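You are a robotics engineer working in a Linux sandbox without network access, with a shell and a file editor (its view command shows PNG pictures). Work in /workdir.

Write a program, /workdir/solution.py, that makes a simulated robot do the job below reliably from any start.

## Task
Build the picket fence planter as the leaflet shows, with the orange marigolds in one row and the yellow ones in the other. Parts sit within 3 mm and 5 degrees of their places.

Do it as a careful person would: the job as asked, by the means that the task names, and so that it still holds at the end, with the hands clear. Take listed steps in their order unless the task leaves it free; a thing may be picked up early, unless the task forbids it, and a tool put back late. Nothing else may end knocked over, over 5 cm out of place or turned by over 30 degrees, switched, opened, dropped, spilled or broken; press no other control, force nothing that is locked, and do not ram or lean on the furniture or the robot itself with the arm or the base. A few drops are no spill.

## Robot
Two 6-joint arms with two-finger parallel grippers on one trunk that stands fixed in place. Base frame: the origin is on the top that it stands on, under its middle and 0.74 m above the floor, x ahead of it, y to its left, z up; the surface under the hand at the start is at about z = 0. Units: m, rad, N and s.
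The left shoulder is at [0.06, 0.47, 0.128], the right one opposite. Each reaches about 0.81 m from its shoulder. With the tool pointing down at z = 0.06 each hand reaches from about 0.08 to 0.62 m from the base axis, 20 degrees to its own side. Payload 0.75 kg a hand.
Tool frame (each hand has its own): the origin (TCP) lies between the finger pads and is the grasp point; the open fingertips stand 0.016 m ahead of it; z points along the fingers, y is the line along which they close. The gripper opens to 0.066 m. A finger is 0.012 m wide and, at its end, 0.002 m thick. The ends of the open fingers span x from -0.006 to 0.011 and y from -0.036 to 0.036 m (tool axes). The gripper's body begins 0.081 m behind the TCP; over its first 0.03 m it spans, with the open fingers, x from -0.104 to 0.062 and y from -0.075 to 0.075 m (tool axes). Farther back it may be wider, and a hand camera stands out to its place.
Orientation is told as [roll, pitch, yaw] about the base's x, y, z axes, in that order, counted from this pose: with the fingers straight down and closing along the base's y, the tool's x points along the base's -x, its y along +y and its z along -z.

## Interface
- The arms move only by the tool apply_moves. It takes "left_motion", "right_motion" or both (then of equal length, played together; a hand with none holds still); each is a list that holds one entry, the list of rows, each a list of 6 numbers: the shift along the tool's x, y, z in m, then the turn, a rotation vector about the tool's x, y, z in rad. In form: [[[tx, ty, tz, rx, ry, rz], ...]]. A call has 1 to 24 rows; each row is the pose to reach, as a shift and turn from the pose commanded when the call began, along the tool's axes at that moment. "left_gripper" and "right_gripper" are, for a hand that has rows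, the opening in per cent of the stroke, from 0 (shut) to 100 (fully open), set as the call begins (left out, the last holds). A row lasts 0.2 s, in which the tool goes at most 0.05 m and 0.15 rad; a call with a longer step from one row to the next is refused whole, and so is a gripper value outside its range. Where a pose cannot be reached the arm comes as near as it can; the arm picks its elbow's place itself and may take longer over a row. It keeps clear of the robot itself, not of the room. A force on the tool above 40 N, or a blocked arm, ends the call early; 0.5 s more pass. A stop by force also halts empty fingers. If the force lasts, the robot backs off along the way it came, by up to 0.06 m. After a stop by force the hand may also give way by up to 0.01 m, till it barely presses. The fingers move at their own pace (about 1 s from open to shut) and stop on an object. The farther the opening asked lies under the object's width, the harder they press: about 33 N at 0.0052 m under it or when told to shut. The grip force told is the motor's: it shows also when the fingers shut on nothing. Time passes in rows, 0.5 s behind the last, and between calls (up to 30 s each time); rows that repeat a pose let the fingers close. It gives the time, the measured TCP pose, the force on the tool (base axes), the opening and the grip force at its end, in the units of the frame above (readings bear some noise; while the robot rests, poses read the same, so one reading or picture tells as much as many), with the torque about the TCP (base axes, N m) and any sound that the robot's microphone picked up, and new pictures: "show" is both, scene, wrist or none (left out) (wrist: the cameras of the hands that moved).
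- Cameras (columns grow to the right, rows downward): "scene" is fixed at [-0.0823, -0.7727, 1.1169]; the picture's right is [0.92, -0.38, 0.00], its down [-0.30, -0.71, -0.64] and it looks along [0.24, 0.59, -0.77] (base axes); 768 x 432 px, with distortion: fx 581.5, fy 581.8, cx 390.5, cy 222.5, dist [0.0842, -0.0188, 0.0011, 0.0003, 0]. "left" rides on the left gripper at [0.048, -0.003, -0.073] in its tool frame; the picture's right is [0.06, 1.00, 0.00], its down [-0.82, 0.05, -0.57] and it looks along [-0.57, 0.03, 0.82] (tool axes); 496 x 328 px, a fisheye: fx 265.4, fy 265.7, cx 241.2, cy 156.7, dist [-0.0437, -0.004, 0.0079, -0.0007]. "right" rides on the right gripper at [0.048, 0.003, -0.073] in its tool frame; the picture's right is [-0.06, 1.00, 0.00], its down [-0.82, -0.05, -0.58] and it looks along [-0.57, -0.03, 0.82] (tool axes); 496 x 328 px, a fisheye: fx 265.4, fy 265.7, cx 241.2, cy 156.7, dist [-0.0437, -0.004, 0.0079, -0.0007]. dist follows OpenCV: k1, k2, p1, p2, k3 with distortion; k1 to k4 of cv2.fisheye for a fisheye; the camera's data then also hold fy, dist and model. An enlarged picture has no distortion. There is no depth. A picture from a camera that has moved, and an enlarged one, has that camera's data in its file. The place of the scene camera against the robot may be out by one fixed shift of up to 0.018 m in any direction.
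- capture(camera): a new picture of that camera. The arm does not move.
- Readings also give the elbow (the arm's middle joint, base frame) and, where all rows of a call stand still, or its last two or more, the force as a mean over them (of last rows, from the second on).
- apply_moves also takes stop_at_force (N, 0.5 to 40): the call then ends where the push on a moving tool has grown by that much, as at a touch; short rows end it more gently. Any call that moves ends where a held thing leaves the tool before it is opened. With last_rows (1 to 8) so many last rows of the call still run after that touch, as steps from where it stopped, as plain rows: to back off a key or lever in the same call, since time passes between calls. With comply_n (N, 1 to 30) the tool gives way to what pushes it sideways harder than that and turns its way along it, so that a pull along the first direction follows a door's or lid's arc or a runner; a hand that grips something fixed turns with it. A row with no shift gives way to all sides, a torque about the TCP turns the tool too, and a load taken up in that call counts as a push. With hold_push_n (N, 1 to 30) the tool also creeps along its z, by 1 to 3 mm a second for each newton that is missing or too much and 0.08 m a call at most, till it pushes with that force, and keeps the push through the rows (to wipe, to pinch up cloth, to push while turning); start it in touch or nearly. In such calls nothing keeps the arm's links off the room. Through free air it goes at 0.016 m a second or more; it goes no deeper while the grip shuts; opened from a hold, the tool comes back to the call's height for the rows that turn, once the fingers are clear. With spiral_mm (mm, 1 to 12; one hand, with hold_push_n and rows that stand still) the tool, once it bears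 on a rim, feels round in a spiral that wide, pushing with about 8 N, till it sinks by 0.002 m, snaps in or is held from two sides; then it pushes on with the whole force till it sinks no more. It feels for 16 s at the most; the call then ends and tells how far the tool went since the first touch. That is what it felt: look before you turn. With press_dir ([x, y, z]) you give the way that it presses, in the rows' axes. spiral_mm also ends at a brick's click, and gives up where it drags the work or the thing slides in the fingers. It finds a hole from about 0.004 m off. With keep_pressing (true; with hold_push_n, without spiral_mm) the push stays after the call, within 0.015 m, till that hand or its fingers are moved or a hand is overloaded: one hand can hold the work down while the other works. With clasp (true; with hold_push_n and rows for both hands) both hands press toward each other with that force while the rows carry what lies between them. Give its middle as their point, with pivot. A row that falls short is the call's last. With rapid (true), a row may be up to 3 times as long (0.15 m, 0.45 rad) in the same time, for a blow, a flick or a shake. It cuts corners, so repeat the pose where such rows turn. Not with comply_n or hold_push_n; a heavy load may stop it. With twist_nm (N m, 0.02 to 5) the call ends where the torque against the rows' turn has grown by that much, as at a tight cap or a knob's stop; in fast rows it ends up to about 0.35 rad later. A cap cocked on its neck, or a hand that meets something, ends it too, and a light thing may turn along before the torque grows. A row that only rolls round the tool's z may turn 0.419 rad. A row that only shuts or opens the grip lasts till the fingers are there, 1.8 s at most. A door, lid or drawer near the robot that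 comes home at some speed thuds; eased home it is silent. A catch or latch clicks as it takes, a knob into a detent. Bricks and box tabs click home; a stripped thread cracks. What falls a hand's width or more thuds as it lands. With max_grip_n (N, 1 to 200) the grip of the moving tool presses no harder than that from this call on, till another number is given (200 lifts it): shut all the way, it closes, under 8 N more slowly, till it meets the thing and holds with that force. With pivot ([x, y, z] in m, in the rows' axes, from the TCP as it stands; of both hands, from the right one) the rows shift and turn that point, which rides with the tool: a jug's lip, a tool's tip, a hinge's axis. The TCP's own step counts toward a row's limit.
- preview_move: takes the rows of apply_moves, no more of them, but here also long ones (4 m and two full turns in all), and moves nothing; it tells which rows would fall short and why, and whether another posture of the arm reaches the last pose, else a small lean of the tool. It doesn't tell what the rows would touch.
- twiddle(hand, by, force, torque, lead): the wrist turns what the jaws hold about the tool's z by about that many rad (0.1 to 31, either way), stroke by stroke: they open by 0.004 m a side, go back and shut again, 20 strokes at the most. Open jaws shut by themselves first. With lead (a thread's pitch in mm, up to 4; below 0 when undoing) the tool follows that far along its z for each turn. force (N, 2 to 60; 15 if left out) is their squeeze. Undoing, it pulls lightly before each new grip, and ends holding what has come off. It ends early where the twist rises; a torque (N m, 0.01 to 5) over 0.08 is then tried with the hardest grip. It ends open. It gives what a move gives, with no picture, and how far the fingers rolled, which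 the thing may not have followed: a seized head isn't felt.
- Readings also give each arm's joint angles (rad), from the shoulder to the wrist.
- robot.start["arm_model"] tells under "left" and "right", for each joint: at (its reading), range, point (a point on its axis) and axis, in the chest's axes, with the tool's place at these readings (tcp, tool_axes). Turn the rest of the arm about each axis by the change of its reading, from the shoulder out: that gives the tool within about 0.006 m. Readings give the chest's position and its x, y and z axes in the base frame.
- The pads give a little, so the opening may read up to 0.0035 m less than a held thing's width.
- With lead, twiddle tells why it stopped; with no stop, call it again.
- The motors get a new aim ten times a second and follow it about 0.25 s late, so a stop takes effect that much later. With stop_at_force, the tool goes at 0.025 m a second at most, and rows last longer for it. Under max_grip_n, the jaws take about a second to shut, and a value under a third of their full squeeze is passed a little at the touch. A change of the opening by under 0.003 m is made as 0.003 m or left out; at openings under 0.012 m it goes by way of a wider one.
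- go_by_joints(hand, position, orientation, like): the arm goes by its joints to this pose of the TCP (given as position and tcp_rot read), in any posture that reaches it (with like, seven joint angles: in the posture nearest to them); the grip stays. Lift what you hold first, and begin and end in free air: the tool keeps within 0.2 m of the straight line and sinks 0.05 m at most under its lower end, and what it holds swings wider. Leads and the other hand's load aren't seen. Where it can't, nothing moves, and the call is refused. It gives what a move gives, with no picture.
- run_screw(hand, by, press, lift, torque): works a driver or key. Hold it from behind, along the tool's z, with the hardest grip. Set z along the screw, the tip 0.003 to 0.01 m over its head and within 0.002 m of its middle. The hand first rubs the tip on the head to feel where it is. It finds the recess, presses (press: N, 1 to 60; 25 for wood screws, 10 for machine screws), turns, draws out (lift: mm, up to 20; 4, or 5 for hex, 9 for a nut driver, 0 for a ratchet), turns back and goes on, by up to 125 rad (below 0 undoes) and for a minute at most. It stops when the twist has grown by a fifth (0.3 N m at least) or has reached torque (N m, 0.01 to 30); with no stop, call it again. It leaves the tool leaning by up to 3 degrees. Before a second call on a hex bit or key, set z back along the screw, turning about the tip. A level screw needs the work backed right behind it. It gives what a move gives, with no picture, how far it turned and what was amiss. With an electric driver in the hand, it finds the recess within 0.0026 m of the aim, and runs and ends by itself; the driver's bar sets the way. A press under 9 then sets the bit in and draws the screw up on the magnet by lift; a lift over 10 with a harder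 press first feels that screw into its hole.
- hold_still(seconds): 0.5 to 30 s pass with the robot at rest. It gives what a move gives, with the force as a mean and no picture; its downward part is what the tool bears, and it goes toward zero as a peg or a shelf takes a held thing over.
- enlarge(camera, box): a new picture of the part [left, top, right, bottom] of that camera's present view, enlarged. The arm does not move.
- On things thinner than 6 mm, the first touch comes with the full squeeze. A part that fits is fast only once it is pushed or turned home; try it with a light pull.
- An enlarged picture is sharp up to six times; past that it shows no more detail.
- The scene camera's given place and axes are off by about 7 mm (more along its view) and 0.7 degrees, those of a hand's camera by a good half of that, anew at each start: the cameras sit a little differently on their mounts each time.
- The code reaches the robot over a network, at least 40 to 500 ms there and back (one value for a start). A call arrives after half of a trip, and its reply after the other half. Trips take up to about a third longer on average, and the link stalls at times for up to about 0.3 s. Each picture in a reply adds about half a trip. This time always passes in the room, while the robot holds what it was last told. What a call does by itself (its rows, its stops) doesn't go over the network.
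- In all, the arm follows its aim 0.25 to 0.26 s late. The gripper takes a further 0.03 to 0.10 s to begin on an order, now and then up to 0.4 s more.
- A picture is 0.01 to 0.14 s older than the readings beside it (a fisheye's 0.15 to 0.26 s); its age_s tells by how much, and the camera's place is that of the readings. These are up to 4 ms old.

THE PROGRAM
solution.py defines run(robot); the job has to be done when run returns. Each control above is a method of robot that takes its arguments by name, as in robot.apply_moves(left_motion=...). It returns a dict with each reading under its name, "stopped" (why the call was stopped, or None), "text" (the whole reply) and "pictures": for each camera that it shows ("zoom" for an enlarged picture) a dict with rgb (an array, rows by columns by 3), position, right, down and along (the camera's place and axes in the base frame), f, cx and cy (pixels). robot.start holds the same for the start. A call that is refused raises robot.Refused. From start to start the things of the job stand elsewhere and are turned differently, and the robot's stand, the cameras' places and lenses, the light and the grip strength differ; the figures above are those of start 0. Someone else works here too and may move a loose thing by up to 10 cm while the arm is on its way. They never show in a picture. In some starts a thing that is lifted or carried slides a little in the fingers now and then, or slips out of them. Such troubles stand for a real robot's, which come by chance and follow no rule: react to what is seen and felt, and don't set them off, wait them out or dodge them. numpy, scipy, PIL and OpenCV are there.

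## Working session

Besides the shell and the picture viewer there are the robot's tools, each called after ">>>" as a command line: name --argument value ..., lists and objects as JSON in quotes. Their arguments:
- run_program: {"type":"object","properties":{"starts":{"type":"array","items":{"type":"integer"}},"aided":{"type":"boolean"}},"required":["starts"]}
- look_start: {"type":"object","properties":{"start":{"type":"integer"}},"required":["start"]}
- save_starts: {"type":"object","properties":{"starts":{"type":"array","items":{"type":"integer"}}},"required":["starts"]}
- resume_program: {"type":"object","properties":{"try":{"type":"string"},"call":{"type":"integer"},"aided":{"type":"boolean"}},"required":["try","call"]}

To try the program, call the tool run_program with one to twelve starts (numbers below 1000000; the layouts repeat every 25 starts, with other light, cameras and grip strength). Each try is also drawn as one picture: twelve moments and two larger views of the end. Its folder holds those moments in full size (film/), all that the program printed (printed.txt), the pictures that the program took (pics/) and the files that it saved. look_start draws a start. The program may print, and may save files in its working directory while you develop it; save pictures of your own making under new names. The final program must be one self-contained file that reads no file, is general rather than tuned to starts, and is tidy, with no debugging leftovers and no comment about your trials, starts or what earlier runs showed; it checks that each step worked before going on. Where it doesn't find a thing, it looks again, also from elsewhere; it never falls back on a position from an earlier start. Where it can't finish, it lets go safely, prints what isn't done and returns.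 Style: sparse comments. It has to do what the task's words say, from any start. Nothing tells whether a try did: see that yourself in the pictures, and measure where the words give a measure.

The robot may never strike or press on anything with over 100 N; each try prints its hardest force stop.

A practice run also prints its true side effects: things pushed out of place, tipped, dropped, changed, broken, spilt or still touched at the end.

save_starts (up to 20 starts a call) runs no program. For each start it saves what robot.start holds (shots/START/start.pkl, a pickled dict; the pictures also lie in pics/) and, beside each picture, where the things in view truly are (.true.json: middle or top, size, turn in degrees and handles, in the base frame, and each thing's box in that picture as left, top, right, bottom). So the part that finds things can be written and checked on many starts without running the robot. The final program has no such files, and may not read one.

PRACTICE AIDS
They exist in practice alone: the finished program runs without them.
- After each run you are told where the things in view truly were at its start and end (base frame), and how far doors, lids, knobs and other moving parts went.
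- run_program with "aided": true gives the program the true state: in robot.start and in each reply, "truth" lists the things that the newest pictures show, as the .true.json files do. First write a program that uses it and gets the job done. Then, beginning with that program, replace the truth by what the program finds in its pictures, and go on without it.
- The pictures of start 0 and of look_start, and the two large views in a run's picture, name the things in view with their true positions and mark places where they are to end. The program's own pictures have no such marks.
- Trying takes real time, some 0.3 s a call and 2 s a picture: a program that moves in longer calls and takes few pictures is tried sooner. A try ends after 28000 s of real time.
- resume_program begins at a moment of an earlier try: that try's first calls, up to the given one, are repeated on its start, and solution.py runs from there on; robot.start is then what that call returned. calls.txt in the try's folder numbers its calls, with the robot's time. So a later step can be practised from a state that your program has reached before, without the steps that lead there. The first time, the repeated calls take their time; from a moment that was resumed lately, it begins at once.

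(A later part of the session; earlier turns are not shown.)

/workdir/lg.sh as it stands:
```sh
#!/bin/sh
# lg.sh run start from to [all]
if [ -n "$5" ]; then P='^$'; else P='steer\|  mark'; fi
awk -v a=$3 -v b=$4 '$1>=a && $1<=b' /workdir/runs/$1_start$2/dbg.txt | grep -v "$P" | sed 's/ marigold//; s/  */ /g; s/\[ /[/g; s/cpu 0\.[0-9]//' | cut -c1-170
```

```bash
cd /workdir && cat src/h_job.py | head -290
```

```text
# ---------------------------------------------------------------- the job

MOST_ATTEMPTS = 24
OVERVIEW = [(0.30, 0.47, 0.30, 0, -10), (0.44, 0.40, 0.31, 0, 0), (0.42, 0.34, 0.32, 95, -10), (0.40, 0.20, 0.32, 10, 0),
            (0.35, 0.16, 0.33, 75, 10), (0.24, 0.18, 0.33, 40, 0), (0.18, 0.08, 0.30, 15, 0), (0.08, 0.18, 0.32, 10, -15),
            (0.16, 0.24, 0.33, 100, 0), (0.24, 0.38, 0.31, 60, -10)]


class Observer:
    """Moves the hands to look, and keeps the scene up to date."""

    def __init__(self, robot):
        self.scene, self.calibrated = Scene(robot), False

    def reach(self, arm, q, effort=60):
        route = None if q is None else Room(self.scene, arm).route(q, effort)
        if route:
            arm.travel(route)
        return bool(route)

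    def go(self, arm, q):
        if not self.reach(arm, q, 1000):
            raise Trouble(f"the {arm.name} arm finds no way")

    def park(self, arm):
        """Takes an arm to its own side, after the other one if that is in the way."""
        other = self.scene.other(arm)
        q, other_q = (a.solve(pose((0.3, a.side * 0.47, 0.28), DOWN)) for a in (arm, other))
        if np.abs(q - arm.q).max() > 0.1 and not self.reach(arm, q):
            self.reach(other, other_q, 300)
            self.go(arm, q)

    def open(self, arm):
        if arm.gap < STROKE - 3 * MM:
            arm.jaws(STROKE)

    def view(self, arm, groups, skip, earlier, distance=0.24, zoom=True):
        """Goes to a good place for it and looks at the groups of points."""
        self.open(arm)
        if not any(self.reach(arm, q) for q in itertools.islice(vantages(self.scene, arm, groups, skip, earlier, distance), 8)):
            raise Trouble(f"the {arm.name} arm finds no place to look from")
        return self.scene.look(arm, np.vstack(groups) if zoom else None)

    def views(self, arm, thing, count, distance):
        looks = []
        for _ in range(count):
            looks.append(self.view(arm, [thing.features()], [thing], looks, distance))
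        return looks

    def overview(self, arm, stray):
        looks = []
        for station in OVERVIEW:
            for attempt in range(6):
                x, y, z, yaw, pitch = station + rng.normal(size=5) * (0.025, 0.03, 0.015, 20, 6) * (stray or attempt > 0)
                q = arm.solve(pose((x, arm.side * y, z), rot(EZ * -arm.side * yaw * DEG) @ rot(EY * -pitch * DEG) @ DOWN))
                if q is not None and Room(self.scene, arm).posture(q) > 22 * MM and self.reach(arm, q):
                    looks.append(self.scene.look(arm))
                    break
        self.park(arm)
        return looks

    def find_fingers(self, arm):
        tips, fits = Fingertips(arm.gap), []
        for attempt in range(5):
            if attempt:
                self.reach(arm, arm.solve(pose((0.3, arm.side * 0.45, 0.26), rot(EZ * rng.uniform(-1.2, 1.2)) @ DOWN)))
            sight = Sight(arm.picture(place(arm.pose, tips.points * (1, 0.8, 1))), arm.eye, ())
            fits.append(fit_edges([sight], tips, pose(), (4 * MM, 0.004), 12 * MM))
            best = max(fits, key=lambda fit: fit.share)
            if best.share > 0.7 - 0.07 * attempt:
                arm.eye = inv(best.pose) @ arm.eye
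                arm.calibrate(arm.errors)
                return
        raise Trouble(f"the {arm.name} camera does not show the fingers")

    def landmark(self, look, thing, slack=1.0):
        """Finds a thing on the table in one picture; returns the camera's pose in the thing's frame."""
        scene, corners = self.scene, thing.kind.hull.corners
        sight = scene.sight(look, [thing])
        fit = fit_edges([sight], thing.kind.shape, thing.pose, slack * vec(3 * MM, 3 * MM, MM, 0.005, 0.005, 0.025), slack * 8 * MM)
        fit = fit_edges([sight], thing.kind.shape, fit.pose, (2 * MM, 0.01), 0)
        if fit.share < 0.42 or fit.count < 100:
            return None
        if slack == 1 and norm(place(fit.pose, corners) - place(thing.pose, corners), axis=1).max() > 1.2 * MM:
            thing.put(level(fit.pose))
        scene.mark(look, thing, fit)
        scene.adjust()
        return inv(fit.pose) @ sight.camera

    def calibrate(self):
        scene, looks = self.scene, []
        for arm in scene.arms:
            self.park(arm)
        stray, scene.marks = scene.leaflet.known, []
        scene.block.forget()
        for arm in scene.arms:
            self.find_fingers(arm)
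        for arm in scene.arms:
            for look in self.overview(arm, stray):
                scene.spot_block(look)
                looks.append(look)
        self.take_stock(looks)
        if not (scene.block.known and scene.base.known and scene.marks):
            raise Trouble("the base or the stem block is not found")
        for arm, holder in zip(scene.arms, scene.holders):
            for thing, count, slack in ((scene.block, 3, 3), (scene.base, 3, 2), (holder, 2, 2)):
                earlier = []
                for _ in range(count * thing.known):
                    earlier.append(self.view(arm, [thing.points(25 * MM)], [thing], earlier))
                    if not (thing is scene.block and scene.spot_block(earlier[-1])):
                        self.landmark(earlier[-1], thing, slack)
            self.park(arm)
        agreed = [(mark.arm, mark.spot) for mark, trust in zip(scene.marks, scene.adjust()) if trust > 0.2]
        if not all((arm, thing.parent) in agreed for arm in scene.arms for thing in (scene.block, scene.base)):
            raise Trouble("the two cameras do not agree on where the base and the stem block are")
        self.take_stock(looks)
        self.calibrated = True

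    def find(self, thing, survey):
        scene = self.scene
        if thing not in scene.panels:
            survey.find(thing)
        if thing in scene.parts and not thing.known and thing.last is not None:
            Survey(scene, survey.looks, scene.white_things()).find_fallen(thing)

    def take_stock(self, looks):
        scene = self.scene
        survey = Survey(scene, looks)
        loose = [t for t in scene.things if not isinstance(t.parent, (Thing, Arm))]
        for thing in loose:
            thing.forget()
        for thing in loose:
            if thing not in scene.flowers:
                self.find(thing, survey)
            if not thing.known and thing not in scene.parts and thing.last is not None:
                thing.put(thing.last)
        for kind in (ORANGE, YELLOW):
            survey.find_flowers(kind, 0.15)

    def search(self):
        """Looks for what is lost: around where it was, and then all over the table."""
        scene = self.scene
        free = [arm for arm in scene.arms if not arm.load]
        for thing in scene.things:
            if thing.parent is None and thing.last is not None:
                middle = place(thing.last, thing.kind.hull.middle) * (1, 1, 0)
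                area, looks = middle + 0.1 * circle(12) + 0.03 * EZ, []
                arm = min(free, key=lambda a: norm(a.chain.shoulder - middle))
                self.park(scene.other(arm))
                for _ in range(4):
                    looks.append(self.view(arm, [area], [], looks, 0.3, zoom=False))
                if thing in scene.flowers:
                    Survey(scene, looks).find_flowers(thing.kind, 0.4)
                else:
                    self.find(thing, Survey(scene, looks))
        if not all(thing.known for thing in (scene.base, *scene.parts)) and len(free) == 2:
            for arm in free:
                self.park(arm)
                self.open(arm)
            self.take_stock([look for arm in free for look in self.overview(arm, True)])

    def refit(self, part, sights, spread, pivot, tries=8, sag=0.0):
        """The part's pose near where it is thought to be, or up to sag below that; else None."""
        guess, fits, back = part.pose, [], inv(part.pose @ pivot)
        shape = part.kind.shape.gripped if part.parent in self.scene.arms else part.kind.shape

        def merit(fit):
            return (fit.share - 0.012 * norm(untwist(back @ fit.pose @ pivot) / spread)) * fit.count ** 0.3

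        for attempt in range(tries):
            fits.append(fit_edges(sights, shape, guess, spread, 12 * MM, pivot))
            best = max(fits, key=merit)
            if attempt and best.share > 0.62:
                break
            guess = part.pose @ pivot @ twist(rng.normal(size=6) * spread * min(1 + attempt, 2.5)) @ inv(pivot)
            if sag and attempt % 3 == 1:
                guess = shifted(part.pose, -sag * (0.618 * (attempt // 3 + 1) % 1) * EZ)
        if part in self.scene.panels:
            fits += [fit_edges(sights, shape, best.pose @ pose(x * EX), spread, 0, pivot) for x in (PICKET_PITCH, -PICKET_PITCH)]
            best = max(fits, key=merit)
        latest = fit_edges(sights[-1:], shape, best.pose, (0.4 * MM, 0.004), 0)
        return best.pose if best.count > 50 and min(best.share, latest.share if latest.count > 30 else 1) > 0.38 else None

    def locate(self, part, looks):
        flower, upright = part in self.scene.flowers, part.pose[2, 2] > 0.999
        spread = vec(3 * MM, 3 * MM, MM, 0.02, 0.005, 0.02) if upright and not flower else np.repeat([3 * MM, 0.04], 3)
        T = self.refit(part, [self.scene.sight(look, [part]) for look in looks], spread, pose(part.kind.hull.middle))
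        if T is None:
            in_holder = part.parent in self.scene.holders
            (part.parent if in_holder and self.landmark(looks[-1], part.parent) is None else part).forget()
            raise Trouble(f"the {part.kind.name} is not where it was")
        if flower:
            T = pose(T[:3, 3], swing(part.pose[:3, 2], T[:3, 2]) @ part.pose[:3, :3])
        part.put(T, part.parent if isinstance(part.parent, Thing) else None)

    def watch(self, arm, parts, looks, move=True):
        """Adds a look at the parts and the base to looks, with the camera's pose in the base's frame."""
        scene, earlier = self.scene, [look for look, _ in looks]
        groups = [np.vstack([part.features() for part in parts]), scene.base.points(20 * MM)]
        for attempt in range(3):
            earlier.append(self.view(arm, groups, [*parts, scene.base], earlier, 0.26) if move or attempt
                           else scene.look(arm, np.vstack(groups)))
            anchor = self.landmark(earlier[-1], scene.base)
            if anchor is not None:
                looks.append((earlier[-1], anchor))
                return
        scene.base.forget()
        raise Trouble("the base is not where it was")

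    def measure_load(self, holder, looks, slack=1.0):
        """Refits a held part to looks, each given with the camera's pose in the base's frame, or None."""
        scene, part, sights = self.scene, holder.load, []
        for look, anchor in looks:
            sight = scene.sight(look, [part], None if anchor is None else scene.base.pose @ anchor)
            sights.append(sight._replace(camera=holder.pose @ inv(holder.tool(look.other_q)) @ sight.camera))
        spread = slack * vec(3 * MM, 1.5 * MM, 3 * MM, 0.02, 0.08, 0.02)
        T = self.refit(part, sights, spread, inv(part.local), int(24 * slack), slack * 25 * MM)
        if T is None:
            raise Trouble(f"the {part.kind.name} is not seen in the hand")
        part.put(T, holder)

    def check(self, watcher, placed, move=False):
        """Measures where parts, each given with its seat, have come to rest."""
        scene, looks = self.scene, []
        self.park(scene.other(watcher))
        self.watch(watcher, [part for part, _ in placed], looks, move)
        for _ in range(3):
            self.watch(watcher, [part for part, _ in placed], looks)
            unseen = []
            for part, seat in placed:
                sights = [scene.sight(look, [part], scene.base.pose @ anchor) for look, anchor in looks]
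                T = self.refit(part, sights, vec(0.7 * MM, 0.7 * MM, 6 * MM, 0.03, 0.03, 0.01), pose(20 * MM * EZ))
                if T is None:
                    unseen.append(part)
                else:
                    part.put(T, seat.parent)
            placed = [(part, seat) for part, seat in placed if part in unseen or not sits(part, seat)]
            if not placed:
                return
        for part in unseen:
            part.forget()
        raise Trouble(f"the {placed[0][0].kind.name} does not sit in its place")


class Builder(Observer):
    """Takes the parts and puts them in, step by step."""

    def __init__(self, robot):
        super().__init__(robot)
        base, home, slot = self.scene.base, [(-MM, 0)], (POST - PLATE, POST + 15 * MM)
        self.steps = [(BLOCK, [Seat(base, pose(PLATE * EZ), 3 * MM, POST + 10 * MM, home)]),
                      (LONG, [Seat(base, flat(0, y * MM, 0, PLATE), *slot, home) for y in (42, -42)]),
                      (SHORT, [Seat(base, flat(x * MM, 0, PI / 2, PLATE), *slot, home) for x in (87, -87)])]
        self.planting = Planting(self.scene)

    def close_on(self, arm, part, grip, turn):
        T = part.pose @ turn @ grip.pose
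        if abs(arm.gap - grip.opening) > 3 * MM:
            arm.jaws(grip.opening)
        arm.approach(T)
        arm.jaws(0, grip.force)
        if not arm.holds(grip):
            arm.jaws(grip.opening)
            raise Trouble(f"the fingers missed the {part.kind.name}")
        slide = untwist(inv(arm.pose) @ T) * (1, 0, 1, 0, 1, 0)
        part.put(arm.pose @ twist(slide) @ inv(grip.pose), arm)
        arm.load, arm.grip, arm.setbacks = part, grip, 0

    def let_go(self, arm):
        arm.relax()
        arm.jaws(arm.grip.loose)
        arm.load = None
        arm.withdraw(backed(arm.pose, BACK_OFF))

    def pick_up(self, pick, seats):
        scene, part = self.scene, pick.part
        self.park(scene.other(pick.arm))
        looks = self.views(pick.arm, part, 2, 0.2)
        self.locate(part, looks)
        if any(sits(part, seat) for seat in seats):
            return
        pick = Planner(scene, part.kind, seats, skip=[part]).pick([part])
        if pick is None:
            raise Trouble(f"there is no way to take the {part.kind.name}")
        arm = pick.arm
        part.tried.append((arm, pick.grip))
        self.park(scene.other(arm))
        self.go(arm, arm.solve(backed(part.pose @ pick.turn @ pick.grip.pose, BACK_OFF)))
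```

```bash
cd /workdir && sed -n 290,530p src/h_job.py
```

```text
        self.go(arm, arm.solve(backed(part.pose @ pick.turn @ pick.grip.pose, BACK_OFF)))
        self.locate(part, looks + [scene.look(arm, part.points())])
        lift = POST if part.parent in (scene.base, scene.block) else BACK_OFF
        self.close_on(arm, part, pick.grip, pick.turn)
        arm.withdraw(shifted(arm.pose, lift * EZ))

    def hand_over(self, giver, meeting):
        scene, part, taker = self.scene, giver.load, self.scene.other(giver)
        part.tried.append((taker, meeting.grip))
        self.park(taker)
        self.go(giver, meeting.q)
        giver.relax()
        looks = [(look, None) for look in self.views(taker, part, 2, 0.2)]
        self.measure_load(giver, looks)
        self.go(taker, taker.solve(backed(part.pose @ meeting.turn @ meeting.grip.pose, BACK_OFF)))
        self.measure_load(giver, looks + [(scene.look(taker, part.points()), None)], 0.4)
        self.close_on(taker, part, meeting.grip, meeting.turn)
        taker.haven = None
        self.let_go(giver)
        self.park(giver)

    def set_down(self, arm):
        scene, part = self.scene, arm.load
        self.park(scene.other(arm))
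        for seat in itertools.islice(clear_seats(scene, arm), 60):
            placing = Planner(scene, part.kind, [seat]).placing(arm, arm.grip._replace(pose=inv(part.local)))
            if placing.cost < 1.5:
                T = seat.parent.pose @ placing.local @ inv(part.local)
                if T[2, 2] < -0.6 and self.reach(arm, arm.solve(shifted(T, seat.hover * EZ))):
                    arm.glide(shifted(T, placing.stop * EZ), 8 * MM)
                    part.put(seat.parent.pose @ placing.local)
                    self.let_go(arm)
                    return
        raise Trouble(f"there is no place to lay the {part.kind.name} down")

    def insert(self, arm, placing):
        scene, part, seat, watcher, looks = self.scene, arm.load, placing.seat, self.scene.other(arm), []

        def above(height):
            return shifted(seat.parent.pose @ placing.local, height * EZ) @ inv(part.local)

        self.park(watcher)
        self.go(arm, arm.solve(above(seat.hover)))
        arm.settle(above(seat.hover), tries=2)
        for _ in range(2):
            self.watch(watcher, [part], looks)
        self.measure_load(arm, looks)
        arm.glide(above(seat.entry + 7 * MM), 10 * MM)
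        self.watch(watcher, [part], looks, move=False)
        self.measure_load(arm, looks, 0.4)
        feet, height = place(part.local, part.kind.hull.feet), seat.entry + MM
        arm.settle(above(height + 2 * MM), feet, 0.7 * MM, 12)
        arm.settle(above(height), feet, 0.7 * MM, 3)
        arm.settle(above(height), feet, 1.6 * MM, 4)
        while height > placing.stop:
            height = max(placing.stop, height - np.clip(seat.entry + 2 * MM - height, 3 * MM, 8 * MM))
            arm.steer(above(height), free=False)
            lag = arm.miss(above(height), feet)[:, 2].mean()
            at_mouth = height + lag > seat.entry - 5 * MM
            if lag > (7 if at_mouth else 11 if arm.presses else 25) * MM:
                arm.glide(above(seat.hover), start=above(height + lag), free=False)
                raise Trouble(f"the {part.kind.name} does not go in")
        for push in (0, 4, 10, 18):
            if arm.miss(above(height), feet)[:, 2].mean() > 2.5 * MM and not arm.presses:
                arm.steer(above(height - push * MM), free=False)
        part.put(seat.parent.pose @ placing.local, seat.parent)
        self.let_go(arm)
        scene.base.put(scene.base.pose)
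        self.check(watcher, [(part, seat)])

    def deliver(self, arm, seats):
        part = arm.load
        planner, held = Planner(self.scene, part.kind, seats), arm.grip._replace(pose=inv(part.local))
        best = planner.placing(arm, held)
        for more in range(2):
            if best.cost > (more + 1) * (HAND_OVER + 1):
                best = min(best, planner.hand_over(arm, held, more), key=lambda way: way.cost)
        if best.cost == np.inf:
            self.set_down(arm)
        elif isinstance(best, Meeting):
            self.hand_over(arm, best)
        else:
            self.insert(arm, best)

    def nudge(self, flower, nudge):
        scene, arm = self.scene, nudge.arm
        self.park(scene.other(arm))
        self.open(arm)
        self.go(arm, arm.solve(backed(nudge.pose, BACK_OFF)))
        fit = fit_edges([scene.sight(scene.look(arm, flower.features()), [flower])], flower.kind.shape, flower.pose, (MM, 1e-4), 3 * MM)
        T = shifted(nudge.pose, nudge.way * (nudge.way @ (fit.pose - flower.pose)[:3, 3]) * (fit.share > 0.4))
        arm.approach(T)
        beyond = JAW_PLAY + arm.miss(T, FINGERTIP * EZ) @ nudge.way
        arm.jaws(2 * (Stalk.BALL[0] + max(beyond, 0)), FEATHER)
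        arm.jaws(STROKE)
        arm.withdraw(backed(arm.pose, BACK_OFF))

    def straighten(self, flower, seat):
        """The holes are wide enough to let a flower lean out of its place; tips it back if it does."""
        arm = min(self.scene.arms, key=lambda a: norm(a.chain.shoulder - flower.pose[:3, 3]))
        self.check(arm, [(flower, seat)], move=True)
        for limit in vec(2.3, 2.4, 2.6, 2.8, 3) * MM:
            nudge = astray(flower, seat) > limit and min(nudges(self.scene, flower, seat), key=lambda n: n.cost, default=None)
            if nudge:
                self.nudge(flower, nudge)
                self.check(nudge.arm, [(flower, seat)], move=True)

    def placed(self):
        """The parts that sit in their places, each with its seat."""
        steps = self.steps + [(kind, self.planting.seats) for kind in Planting.KINDS]
        return {part: seat for kind, seats in steps for seat in seats for part in self.scene.parts
                if part.kind is kind and part.known and seat.parent.known and sits(part, seat)}

    def loose(self, *kinds):
        placed = self.placed()
        return [part for kind in kinds for part in self.scene.parts if part.kind is kind and part.known and part not in placed]

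    def due(self):
        """The kind of part that the leaflet asks for next and its seats; None when all is built."""
        for kind, seats in self.steps:
            empty = [seat for seat in seats
                     if not any(part.kind is kind and part.known and sits(part, seat) for part in self.scene.parts)]
            if empty:
                return kind, empty
        return self.planting.next()

    def in_the_way(self):
        """Flowers that lie where the planter will stand, or that it would shut in."""
        scene = self.scene
        coming = [(shape, scene.base.pose) for shape in (FENCE, BLOOMS)]
        for flower in self.loose(ORANGE, YELLOW):
            planner = Planner(scene, flower.kind, coming=coming)
            if (FENCE.distance(place(inv(scene.base.pose), flower.points(3 * MM))).min() < 3 * MM
                    or not any(pick.cost < 2 for arm in scene.arms for pick in planner.picks(flower, arm))
                    and norm(flower.points().mean(axis=0) - scene.base.pose[:3, 3]) < 0.2):
                yield flower

    def move_aside(self, flowers):
        """Lays the first of the flowers that can be taken on a free part of the table."""
        for flower in flowers:
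            pick = Planner(self.scene, flower.kind).pick([flower])
            if pick:
                self.pick_up(pick, ())
                self.set_down(flower.parent)
                return True
        return False

    def advance(self):
        """Does the next piece of work; tells whether there was any."""
        scene = self.scene
        if not (scene.base.known and scene.block.known):
            raise Trouble("the base or the stem block is not found")
        for part, seat in self.placed().items():
            if part.parent not in scene.arms:
                part.put(part.pose, seat.parent)
        if self.due() is None:
            for flower in reversed(scene.flowers):
                self.straighten(flower, self.placed()[flower])
            watcher = min(scene.arms, key=lambda arm: norm(arm.chain.shoulder - scene.base.pose[:3, 3]))
            self.check(watcher, [pair for pair in self.placed().items() if scene.block not in pair], move=True)
            return False
        kind, seats = self.due()
        holder = next((arm for arm in scene.arms if arm.load), None)
        if holder and holder.load.kind is kind and holder.setbacks % 5 < 4:
            self.deliver(holder, seats)
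        elif holder:
            self.set_down(holder)
        elif not (kind is BLOCK and self.move_aside(self.in_the_way())):
            self.fetch(kind, seats)
        return True

    def fetch(self, kind, seats):
        parts = self.loose(kind)
        if not parts:
            raise Trouble(f"no {kind.name} is found")
        pick = Planner(self.scene, kind, seats, skip=parts).pick(parts)
        if pick:
            self.pick_up(pick, seats)
        elif not self.move_aside(flower for flower in self.loose(ORANGE, YELLOW) for part in parts
                                 if kind.hull.distance(place(inv(part.pose), flower.points())).min() < 40 * MM):
            parts[0].forget()
            raise Trouble(f"there is no way to take the {kind.name}")

    def recover(self):
        """Brings the hands into free air, finds out what they still hold and looks for what is lost."""
        scene = self.scene
        for arm in scene.arms:
            if arm.load and arm.load.parent is not arm:
                self.let_go(arm)
            elif arm.load:
                arm.setbacks += 1
                arm.jaws(0, arm.grip.force)
                if not arm.holds(arm.grip) and arm.gap < 2 * MM:
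                    arm.load.forget()
                    arm.load = None
        for arm in sorted(scene.arms, key=lambda a: a.load is not None):
            haven, arm.haven = arm.haven, None
            if haven is not None and norm(haven[:3, 3] - arm.pose[:3, 3]) > 8 * MM:
                arm.glide(haven, free=False)
            if arm.adrift:
                self.park(arm)
                arm.realign()
        if not self.calibrated:
            self.calibrate()
        if not all(thing.known for thing in (scene.base, *scene.parts)):
            self.search()

    def build(self):
        """Works on till the planter stands, or till one part has taken too many attempts."""
        attempts, most_placed, troubled = 0, 0, True
        while attempts < MOST_ATTEMPTS:
            try:
                if troubled:
                    self.recover()
                troubled = False
                if not self.advance():
                    return True
            except Trouble as trouble:
                print("Setback:", trouble)
                troubled = True
            attempts += 1
            if len(self.placed()) > most_placed:
                attempts, most_placed = 0, len(self.placed())
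        return False

    def leave(self):
        for work, arm in itertools.product((self.set_down, self.park), self.scene.arms):
            try:
                if arm.load or work == self.park:
                    work(arm)
            except Trouble as trouble:
                print("Not done:", trouble)


def run(robot):
    builder = Builder(robot)
    if not builder.build():
        missing = [part.kind.name for part in builder.scene.parts if part not in builder.placed()]
        print("Not done:", "still to be put in: " + ", ".join(missing) if missing else "the last look over the planter")
    builder.leave()
```

```bash
cd /workdir && ./lg.sh 024 7 780 870 all | cut -c1-200 | head -60
```

```text
 781 c428 insert left cost 1.36 stop -1 at [87. 0. 12.]
 785 c430 steer settle z 97.0 [-1.6 0.3 -0.9] [1. -9. 1. 1. -14. -0.] [23. -1.] [18. 15. 8. 7.]
 786 c431 steer settle z 97.0 [-0.1 -1.5 1.6] [1. -17. 2. 5. -16. -4.] [34. -1.] [18. 19. 7. 7.]
 787 c432 jaws -> right gap 65.6 
 792 c434 mark base sh 0.60 n 571 [-0.2 -0.4 -1.2 -2.2 8.4 -1.1] 
 795 c436 mark base sh 0.72 n 619 [-1. 0.1 0.9 -0.1 2.2 -1.4] 
 795 c436 measure_load short panel OK sh 0.57 n 529 last 0.59/262 tries 26 [-0.1 -2.1 0.1 -13.8 5.9 2.7] fit031.jpg
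 797 c437 steer glide z 91.8 [0.8 0.1 2.8] [1. -11. 7. 6. -21. -5.] [-10. 4.] [18. 19. 7. 7.]
 798 c438 steer glide z 84.4 [1.7 0.9 1.9] [-0. -9. 7. 3. -21. -3.] [6. 7.] [18. 19. 7. 7.]
 800 c439 steer glide z 77.0 [0.6 0.1 -2.6] [-1. -7. 5. 5. -18. -4.] [12. 4.] [18. 17. 7. 6.]
 800 c440 mark base sh 0.75 n 609 [0.3 0.5 0.2 1.8 2.5 0.1] 
 800 c440 measure_load short panel OK sh 0.55 n 831 last 0.60/255 tries 11 [-0.2 0. -0. -1.3 -1.6 1.9] fit032.jpg
 801 c441 steer settle z 73.0 [-0.8 -0.1 -0.6] [-1. -7. 9. 7. -20. -8.] [5. -3.] [18. 17. 7. 6.]
 802 c442 steer settle z 73.0 [-0.3 0.1 -0.5] [-1. -9. 8. 7. -21. -7.] [-2. 7.] [18. 17. 7. 6.]
 803 c443 steer settle z 71.0 [0.1 -0.1 -1.5] [-1. -9. 8. 6. -18. -5.] [7. 1.] [18. 17. 7. 6.]
 804 c444 steer insert z 68.0 [-0.4 -0.1 1.1] [-0. -10. 5. 6. -18. -5.] [15. 4.] [18. 17. 7. 6.]
 804 c445 steer insert z 64.0 [0.5 -1.4 3.6] [-0. -14. 7. 8. -19. -7.] [33. 7.] [18. 17. 7. 6.]
 806 c446 steer insert z 56.0 [2.1 -2.7 10.4] [-0. -18. 3. 11. -20. -11.] [65. 26.] [18. 17. 7. 6.]
 807 c447 steer glide z 76.6 [1.3 -0. -3. ] [-0. -22. -1. 9. -16. -11.] [4. 2.] [18. 17. 7. 6.]
 808 c448 steer glide z 86.8 [1.2 -0.8 1.3] [-1. -26. -0. 8. -16. -10.] [2. 1.] [18. 17. 7. 6.]
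 809 c449 steer glide z 97.0 [1.1 -0.8 3.9] [-1. -30. 4. 7. -20. -10.] [6. 1.] [18. 17. 7. 6.]
 809 c449 TROUBLE the short panel does not go in ['build', 'advance', 'deliver', 'insert']
 810 c450 jaws -> left gap 5.8 
 810 c450 insert left cost 1.67 stop -1 at [87. 0. 12.]
 815 c453 steer settle z 97.0 [-0.7 -0. 1.1] [0. -9. 8. 2. -17. -2.] [16. 8.] [18. 17. 7. 6.]
 819 c455 mark base sh 0.66 n 699 [2.5 0.4 1.3 5.9 -1.8 2.5] 
 823 c457 mark base sh 0.66 n 469 [-0.7 -0.7 0.7 -0.2 2.8 0.1] 
 823 c457 measure_load short panel OK sh 0.66 n 481 last 0.72/220 tries 4 [0.1 1.3 -0.2 -0.5 -7.8 0. ] fit033.jpg
 824 c458 steer glide z 85.7 [-0.7 0. -1.9] [-0. -7. 6. 4. -17. -6.] [13. 7.] [18. 16. 7. 6.]
 825 c459 steer glide z 77.0 [-0.5 -0.4 -1.3] [0. -10. 4. 7. -18. -9.] [21. 9.] [18. 17. 7. 7.]
 825 c460 mark base sh 0.68 n 456 [-0.6 0.1 0.2 0.2 1.4 -0.7] 
 825 c460 measure_load short panel OK sh 0.58 n 706 last 0.76/204 tries 11 [0. -0.3 0.1 -4.9 0.6 -1.7] fit034.jpg
 827 c461 steer settle z 73.0 [1.7 0.7 2.9] [-1. -12. 10. 5. -23. -7.] [8. 5.] [18. 17. 7. 7.]
 827 c462 steer settle z 73.0 [0.5 0.5 0.2] [-2. -14. 10. 4. -24. -5.] [2. 8.] [18. 17. 7. 7.]
 828 c463 steer settle z 73.0 [-0.6 -0.5 -0.5] [-2. -13. 10. 9. -25. -10.] [-2. 0.] [18. 17. 7. 7.]
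 829 c464 steer settle z 73.0 [1.3 -0.8 0.9] [-3. -12. 7. 11. -20. -15.] [-5. 6.] [18. 17. 7. 7.]
 830 c465 steer settle z 73.0 [0.6 0.9 -0.6] [-3. -18. 6. 9. -19. -13.] [12. -2.] [18. 17. 7. 7.]
 830 c466 steer settle z 73.0 [0.2 0.5 -0.1] [-3. -23. 7. 7. -20. -10.] [8. -3.] [18. 17. 7. 7.]
 831 c467 steer settle z 71.0 [-0.3 -0.6 1.6] [-3. -17. 10. 8. -23. -10.] [-6. 6.] [18. 17. 7. 7.]
 832 c468 steer settle z 71.0 [-0.5 -0.6 -0.2] [-3. -13. 8. 10. -21. -10.] [-4. 6.] [18. 17. 7. 7.]
 833 c469 steer settle z 71.0 [-0.1 0.3 -1.2] [-2. -14. 2. 7. -16. -9.] [11. -3.] [18. 17. 7. 7.]
 834 c470 steer insert z 68.0 [0.8 -0.4 3.5] [-2. -12. 1. 6. -16. -10.] [17. 1.] [18. 17. 7. 7.]
 834 c471 steer insert z 64.0 [0.2 -2. 4.4] [-2. -16. 2. 9. -18. -11.] [29. 12.] [18. 17. 7. 7.]
 835 c472 steer insert z 56.0 [2.2 -2.6 10.6] [-2. -20. -1. 10. -19. -15.] [55. 23.] [18. 17. 7. 7.]
 837 c473 steer glide z 76.7 [1.6 -1.4 0.8] [-1. -24. 1. 8. -18. -11.] [-0. 0.] [18. 17. 7. 7.]
 838 c474 steer glide z 86.9 [0.8 -1.1 3.1] [-1. -28. 0. 7. -18. -8.] [7. 2.] [18. 17. 7. 7.]
 839 c475 steer glide z 97.0 [1.1 -1. 6.1] [-1. -32. 4. 8. -22. -9.] [-5. -1.] [18. 17. 7. 7.]
 839 c475 TROUBLE the short panel does not go in ['build', 'advance', 'deliver', 'insert']
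 840 c476 jaws -> left gap 5.8 
 840 c476 insert left cost 1.51 stop -1 at [87. 0. 12.]
 846 c479 steer settle z 97.0 [-1.2 1.5 -4.8] [-0. -9. 3. 1. -15. -2.] [21. 10.] [18. 18. 7. 8.]
 847 c480 steer settle z 97.0 [0.6 -0.5 -0.9] [-0. -17. 5. 1. -18. -2.] [15. -1.] [18. 18. 6. 8.]
 851 c482 mark base sh 0.67 n 686 [2.4 1.2 0.8 6.2 -0.2 -2. ] 
 854 c484 mark base sh 0.68 n 531 [-1.4 -1.5 0. -1. -0. -1.4] 
 854 c484 measure_load short panel OK sh 0.63 n 525 last 0.66/268 tries 4 [-0.5 0.9 -0.1 7.5 4.3 -6.4] fit035.jpg
 856 c485 steer glide z 92.1 [-0.2 -0.7 0.7] [0. -14. 4. 3. -17. -5.] [3. 7.] [18. 18. 6. 8.]
 857 c486 steer glide z 84.6 [0.2 -0.9 1. ] [1. -10. 8. 4. -18. -8.] [9. 3.] [18. 18. 6. 6.]
 858 c487 steer glide z 77.0 [-0.2 -1. 1.2] [1. -12. 6. 7. -18. -9.] [18. 10.] [18. 18. 6. 7.]
 858 c488 mark base sh 0.70 n 506 [-0.2 -0.5 -0. -1.9 1.7 -1. ] 
 858 c488 measure_load short panel OK sh 0.61 n 854 last 0.68/268 tries 11 [0.2 -0.1 0.1 -0.2 1. -1. ] fit036.jpg
```

```bash
cd /workdir && cat src/d_arm.py
```

```text
# ---------------------------------------------------------------- arms

class Trouble(Exception):
    """A step did not go as planned."""


class Arm:
    """One arm. Its readings are taken to true poses by a mounting, joint offsets and a camera mount."""
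    SPREAD = np.r_[[8 * MM] * 3, [0.012] * 3, [0.012] * 3, [0.06] * 3, [6 * MM] * 3, [0.02] * 3]
    TRIM = vec(0, -6, 8, 0, -14, 0) * 1e-3
    STIFFNESS = vec(90, 140)
    EAGER = vec(0.3, 5, 2.5, 0.3, 0.3, 0.3)

    def __init__(self, call, start, name):
        self.call, self.name = call, name
        self.side = 1 if name == "left" else -1
        self.chain = Chain(start["arm_model"][name], np.round(start["chest position"], 3))
        self.load = self.grip = self.haven = None
        self.read(start)
        self.command = pose(self.reading[:3, 3], DOWN)
        self.trim, self.adrift, self.setbacks = self.TRIM, False, 0
        self.friction = np.array([(1.5, 18, 9, 1.5, 2.5, 1.5), (1.5, 11, 7, 1.5, 2.5, 1.5)]) * 1e-3
        view = View(start["pictures"][name])
        self.cast, self.lens = view.table_colour(), view
        self.told_mount = inv(self.reading) @ view.told
        self.eye = shifted(self.told_mount, -2.6 * MM * EX)
        self.calibrate(np.zeros(18))

    def read(self, reply):
        turn = Rotation.from_euler("xyz", reply[self.name + "_tcp_rot"]).as_matrix()
        self.reading = pose(reply[self.name + "_position"], turn @ DOWN)
        self.gap, self.joints = reply[self.name + "_finger_gap"], list(reply[self.name + "_joint angles"])
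        self.q = self.chain.inverse(self.reading)
        elbow, wrist, _ = self.chain.links(self.q)
        torques = cross(np.array(reply[self.name + "_wrist_force"]), wrist - [self.chain.shoulder, elbow])
        self.windup = np.r_[0, torques @ heading(self.q[0] + PI / 2) / self.STIFFNESS, 0, 0, 0]

    def calibrate(self, errors):
        self.errors, self.offsets = errors, errors[6:12]
        self.stand = pose(self.chain.shoulder) @ twist(errors[:6]) @ pose(-self.chain.shoulder)
        self.mount = self.told_mount @ twist(errors[12:])
        self.to_tool = self.mount @ inv(self.eye)
        self.undo = inv(self.stand), inv(self.to_tool)

    def tool(self, q):
        return self.stand @ self.chain.forward(q + self.offsets) @ self.to_tool

    @property
    def pose(self):
        return self.tool(self.q)

    def limbs(self, q):
        """Poses of the foot, the upper arm, the forearm and the tool."""
        elbow, wrist, flange = self.chain.links(q + self.offsets)
        shoulder, across = self.chain.shoulder, heading(q[0] + PI / 2)
        limbs = [flat(*shoulder[:2], 0), pose(shoulder, frame(elbow - shoulder, across)),
                 pose(elbow, frame(wrist - elbow, across)), flange @ self.to_tool]
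        return [self.stand @ limb for limb in limbs]

    def bodies(self):
        return list(zip((ARM_FOOT, UPPER_ARM, FOREARM, hand_shape(round(self.gap / MM))), self.limbs(self.q)))

    def ease(self, q):
        """How far a posture is from the joint limits and from the singular ones."""
        low, high = self.chain.limits.T
        return min((q - low).min(), (high - q).min(), q[2] - self.chain.crook - 0.3, q[4] - 0.22,
                   5 * (self.chain.overhang(q) - 0.08))

    def solve(self, T, ease=0.06):
        q = self.chain.inverse(self.undo[0] @ T @ self.undo[1]) - self.offsets
        return q if self.ease(q) > ease else None

    def play(self, postures, **options):
        poses = [self.chain.forward(q) for q in postures]
        for first in range(0, len(poses), 24):
            batch = poses[first:first + 24]
            rows = [untwist(inv(self.command) @ T).tolist() for T in batch]
            reply = self.call("apply_moves", **{self.name + "_motion": [rows]}, **options)
            self.command = batch[-1]
            if reply["stopped"] or "out of reach" in reply["text"]:
                self.command, self.adrift = self.reading, True
                raise Trouble(f"the {self.name} arm stopped: {reply['stopped'] or 'out of reach'}")

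    def follow(self, corners, pace=1.0, rest=0):
        postures = [self.chain.inverse(self.command)]
        for corner in corners:
            count, longest = 1, 1
            while longest >= 1:
                count = int(np.ceil(count * longest))
                line = np.linspace(postures[-1], corner, count + 1)
                poses = [self.chain.forward(q) for q in line]
                steps = np.array([untwist(inv(a) @ b) for a, b in zip(poses, poses[1:])])
                longest = max(norm(steps[:, :3], axis=1).max() / 0.045, norm(steps[:, 3:], axis=1).max() / 0.14,
                              np.abs(line[1] - line[0]).max() / 0.2) / pace
            postures += list(line[1:])
        self.play(postures[1:] + postures[-1:] * rest)

    def travel(self, route):
        self.trim, self.haven = self.TRIM, None
        self.follow([q + self.trim for q in route], pace=0.75 if self.load else 1.0, rest=1)
        self.haven = self.pose

    def realign(self):
        """After a stop the commanded pose is not known; a move to a stated pose sets it again."""
        angles = Rotation.from_matrix(self.command[:3, :3] @ DOWN).as_euler("xyz")
        reply = self.call("go_by_joints", hand=self.name, position=self.command[:3, 3].tolist(),
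                          orientation=angles.tolist(), like=self.joints)
        self.adrift = bool(reply["stopped"])

    def steer(self, T, free=True):
        """A short move that leans against the joints' friction, which it learns in free air."""
        goal, before = self.solve(T, ease=0.0), self.q
        if goal is None:
            raise Trouble(f"the {self.name} arm cannot reach on")
        aim = goal + self.trim + np.clip((goal - before) * self.EAGER, -self.friction[0], self.friction[1])
        self.follow([aim], 0.3, int(norm(T[:3, 3] - self.pose[:3, 3]) > 8 * MM))
        most = 0.008 if free else 0.004
        self.trim = np.clip(self.trim + np.clip(0.5 * (aim - self.q - self.windup - self.trim), -most, most), -0.06, 0.06)
        for joint in (1, 2) * free:
            way = np.sign(goal[joint] - before[joint])
            excess = np.clip(way * self.windup[joint], 0.003, 0.03) - self.friction[int(way > 0), joint]
            if excess > 0 or way * (self.q - before)[joint] > 0.005:
                self.friction[int(way > 0), joint] += 0.25 * excess

    @property
    def presses(self):
        return self.windup[1] > 0.055

    def miss(self, T, points):
        return place(self.pose, points) - place(T, points)

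    def settle(self, T, points=(FINGERTIP * EZ,), within=1.0 * MM, tries=6, free=True):
        for _ in range(tries):
            if norm(self.miss(T, points) * (1, 1, 0.4), axis=1).max() < within:
                break
            self.steer(T, free)

    def glide(self, T, step=12 * MM, start=None, free=True):
        start = self.pose if start is None else start
        count = int(np.ceil(norm(T[:3, 3] - start[:3, 3]) / step))
        for k in range(count):
            self.steer(blend(start, T, (k + 1) / count), free)

    def approach(self, T):
        self.settle(backed(T, 30 * MM), within=1.5 * MM, tries=3)
        self.glide(T, 10 * MM, backed(T, 30 * MM))
        self.settle(T, tries=4)
        self.relax()

    def withdraw(self, T):
        self.haven = T
        self.glide(T, free=False)

    def relax(self):
        self.follow([self.q + self.trim])

    def jaws(self, opening, force=200):
        options = {self.name + "_gripper": float(np.clip(100 * opening / STROKE, 0, 100)), "max_grip_n": force}
        self.play([self.chain.inverse(self.command)] * (1 if opening else 3), **options)

    def holds(self, grip):
        return 0.7 * grip.width - 2.2 * MM < self.gap < 1.2 * grip.width + 2 * MM

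    def picture(self, points=None):
        """The whole view, or the part of it that holds the points."""
        if points is not None:
            pixels = self.lens.project(place(inv(self.pose @ self.eye), points))
            half = np.clip(np.ptp(pixels, axis=0).max() / 2 + 14, 45, self.lens.size[1] / 2)
            middle = np.clip((pixels.min(axis=0) + pixels.max(axis=0)) / 2, half, self.lens.size - half)
            box = [int(v) for v in (*(middle - half), *(middle + half))]
            return View(self.call("enlarge", camera=self.name, box=box)["pictures"]["zoom"], self.cast)
        return View(self.call("capture", camera=self.name)["pictures"][self.name], self.cast)
```

```bash
cd /workdir && ./lg.sh 024 7 858 900 all | cut -c1-160 | head -34; echo; ./lg.sh 024 11 410 432 all | cut -c1-160
```

```text
 858 c487 steer glide z 77.0 [-0.2 -1. 1.2] [1. -12. 6. 7. -18. -9.] [18. 10.] [18. 18. 6. 7.]
 858 c488 mark base sh 0.70 n 506 [-0.2 -0.5 -0. -1.9 1.7 -1. ] 
 858 c488 measure_load short panel OK sh 0.61 n 854 last 0.68/268 tries 11 [0.2 -0.1 0.1 -0.2 1. -1. ] fit036.jpg
 859 c489 steer settle z 73.0 [1.1 -0.2 0.2] [0. -10. 7. 8. -18. -12.] [13. 7.] [18. 17. 6. 7.]
 860 c490 steer settle z 73.0 [0.6 0.5 -1.5] [-1. -12. 7. 9. -16. -14.] [-9. 6.] [18. 17. 6. 7.]
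 861 c491 steer settle z 73.0 [0.4 1.5 -1.9] [-1. -20. 5. 6. -16. -9.] [9. -2.] [18. 17. 6. 7.]
 862 c492 steer settle z 73.0 [-0.1 0.2 -0.1] [-2. -28. 7. 8. -21. -9.] [7. -3.] [18. 17. 5. 7.]
 863 c493 steer settle z 71.0 [0.5 -0.2 1.1] [-3. -24. 10. 11. -23. -11.] [-14. 6.] [18. 17. 5. 7.]
 864 c494 steer insert z 68.0 [0.9 -0.2 1.6] [-3. -20. 8. 11. -21. -11.] [-4. 7.] [18. 17. 5. 7.]
 865 c495 steer insert z 64.0 [1.6 0.1 3.8] [-4. -16. 11. 8. -20. -11.] [10. 1.] [18. 17. 5. 7.]
 866 c496 steer insert z 56.0 [-0.1 -0.5 1.8] [-3. -20. 8. 7. -22. -11.] [27. 13.] [18. 17. 5. 7.]
 867 c497 steer insert z 48.0 [0.3 -0.4 5.7] [-3. -16. 7. 7. -22. -12.] [17. 9.] [18. 17. 5. 7.]
 868 c498 steer insert z 40.0 [1.1 -0.8 5. ] [-2. -18. 8. 3. -26. -9.] [24. 10.] [18. 17. 5. 7.]
 869 c499 steer insert z 32.0 [0.9 -1.7 6. ] [-2. -14. 6. 5. -23. -11.] [16. 8.] [18. 17. 5. 7.]
 870 c500 steer insert z 24.0 [0.7 -1.4 2.7] [-2. -12. 4. 7. -20. -11.] [18. 9.] [18. 17. 5. 7.]
 871 c501 steer insert z 16.0 [0.7 -1.3 2.7] [-2. -11. 2. 8. -18. -12.] [17. 9.] [18. 17. 5. 7.]
 871 c502 steer insert z 11.0 [0.4 -0.7 2.4] [-2. -12. 0. 11. -18. -14.] [22. 11.] [18. 17. 5. 7.]
 874 c504 jaws -> left gap 14.7 
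 875 c505 steer glide z 72.6 [1. -0.8 -3.1] [-3. -13. 4. 13. -21. -15.] [-26. 6.] [18. 17. 5. 7.]
 876 c506 steer glide z 79.7 [0.5 0.5 -4.1] [-4. -13. 6. 15. -23. -15.] [-25. 6.] [18. 17. 5. 7.]
 877 c507 steer glide z 86.7 [0.3 0.1 -3.9] [-4. -13. 4. 16. -19. -18.] [-24. 7.] [18. 17. 5. 7.]
 878 c508 steer glide z 93.7 [0.1 0.4 -2.4] [-5. -9. 1. 17. -15. -21.] [-27. 6.] [18. 17. 5. 7.]
 879 c509 steer glide z 100.7 [0.1 -0.2 -3.4] [-6. -7. 2. 18. -13. -23.] [-27. 4.] [18. 17. 5. 7.]
 882 c511 mark base sh 0.70 n 486 [-1. -0.9 -0. 0.5 -0.4 -5.5] 
 886 c513 mark base sh 0.77 n 571 [-0.6 -0.1 0.3 -1.6 0.8 -2. ] 
 886 c513 check short panel OK sh 0.71 n 200 last 0.69/115 tries 4 [0.4 -0.4 0.1 -1.1 0.4 0.6] fit037.jpg
 886 c513 check -> SEATED short panel cpu 1.0
 886 c513 pick -> left orange cost 0.14 tip[6. 0. 93.] z[0.99 0. -0.12] x[-0.1 0. -1. ] w5 at [360. 23. -1.] cpu 5.0

 410 c235 steer glide z 77.0 [0.1 -1.4 -2.6] [2. -20. 20. -5. -24. 8.] [-18. 5.] [18. 9. 9. 6.]
 410 c236 mark base sh 0.68 n 574 [-0.4 -0.3 0.3 0.2 -1.1 1.6] 
 410 c236 measure_load long panel OK sh 0.67 n 1430 last 0.77/406 tries 4 [-0.3 -0.1 -0. -1. 1.4 1.2] fit014.jpg
 412 c237 steer settle z 73.0 [0.2 -1.3 -4.6] [3. -27. 22. -6. -25. 10.] [-14. 7.] [18. 9. 9. 7.]
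 412 c238 steer settle z 73.0 [-0.7 -0.6 -3.3] [3. -24. 21. -5. -21. 9.] [-27. 3.] [20. 9. 9. 6.]
 413 c239 steer settle z 73.0 [-0.3 0.3 -2.1] [3. -21. 21. -3. -19. 9.] [-21. -11.] [20. 9. 10. 6.]
 414 c240 steer settle z 73.0 [0.4 -0.5 -0.1] [3. -21. 22. -2. -20. 9.] [-15. -2.] [20. 9. 8. 6.]
 415 c241 steer settle z 71.0 [-0.3 1.1 -2. ] [2. -20. 21. -2. -21. 9.] [-17. 5.] [20. 9. 8. 5.]
 416 c242 steer settle z 71.0 [-0.2 1. -1.7] [2. -21. 20. -2. -21. 6.] [-7. -10.] [20. 9. 9. 5.]
 416 c243 steer settle z 71.0 [0.4 0.9 -1. ] [1. -22. 20. -3. -22. 1.] [-4. -7.] [20. 9. 9. 5.]
 417 c244 steer insert z 68.0 [1.4 -1.4 0.6] [2. -24. 19. -6. -20. 3.] [-1. 8.] [20. 9. 9. 5.]
 418 c245 steer insert z 64.0 [1.6 -0.4 0.8] [3. -28. 15. -9. -19. 6.] [22. 15.] [20. 9. 9. 5.]
 419 c246 steer insert z 56.0 [0.7 -0.6 3.2] [2. -26. 15. -9. -20. 5.] [11. 7.] [20. 9. 9. 5.]
 420 c247 steer insert z 48.0 [0.2 -0.5 3.1] [1. -22. 11. -7. -18. 3.] [3. 7.] [20. 9. 9. 5.]
 421 c248 steer insert z 40.0 [1.3 -1.4 7.6] [0. -23. 9. -5. -17. 1.] [23. 10.] [20. 9. 9. 5.]
 422 c249 steer insert z 32.0 [1.3 -1.6 10.1] [-0. -27. 7. -4. -21. 1.] [44. 18.] [20. 9. 9. 5.]
 423 c250 steer insert z 24.0 [3.2 -3.4 16.5] [-1. -31. 7. -4. -25. 2.] [56. 21.] [20. 9. 9. 5.]
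 424 c251 steer glide z 51.8 [2.9 -2.2 1.5] [-1. -27. 11. -4. -21. -1.] [-9. -12.] [20. 9. 9. 5.]
 425 c252 steer glide z 63.1 [1.3 -0.4 0.3] [-2. -23. 12. -4. -17. -1.] [-32. -12.] [20. 9. 9. 5.]
 426 c253 steer glide z 74.4 [-0.4 -0.2 -4. ] [-2. -19. 8. -3. -13. -4.] [-22. -7.] [20. 9. 9. 5.]
 427 c254 steer glide z 85.7 [-0.3 1.2 -4.5] [-2. -16. 4. -2. -9. -4.] [-18. -10.] [20. 9. 9. 5.]
 428 c255 steer glide z 97.0 [-1.2 0.5 -2.9] [-1. -13. 2. -4. -8. -2.] [-12. -10.] [20. 9. 9. 5.]
 428 c255 TROUBLE the long panel does not go in ['build', 'advance', 'deliver', 'insert']
 430 c256 jaws -> left gap 5.9 
 430 c256 insert left cost 0.06 stop -1 at [0. 42. 12.]
```

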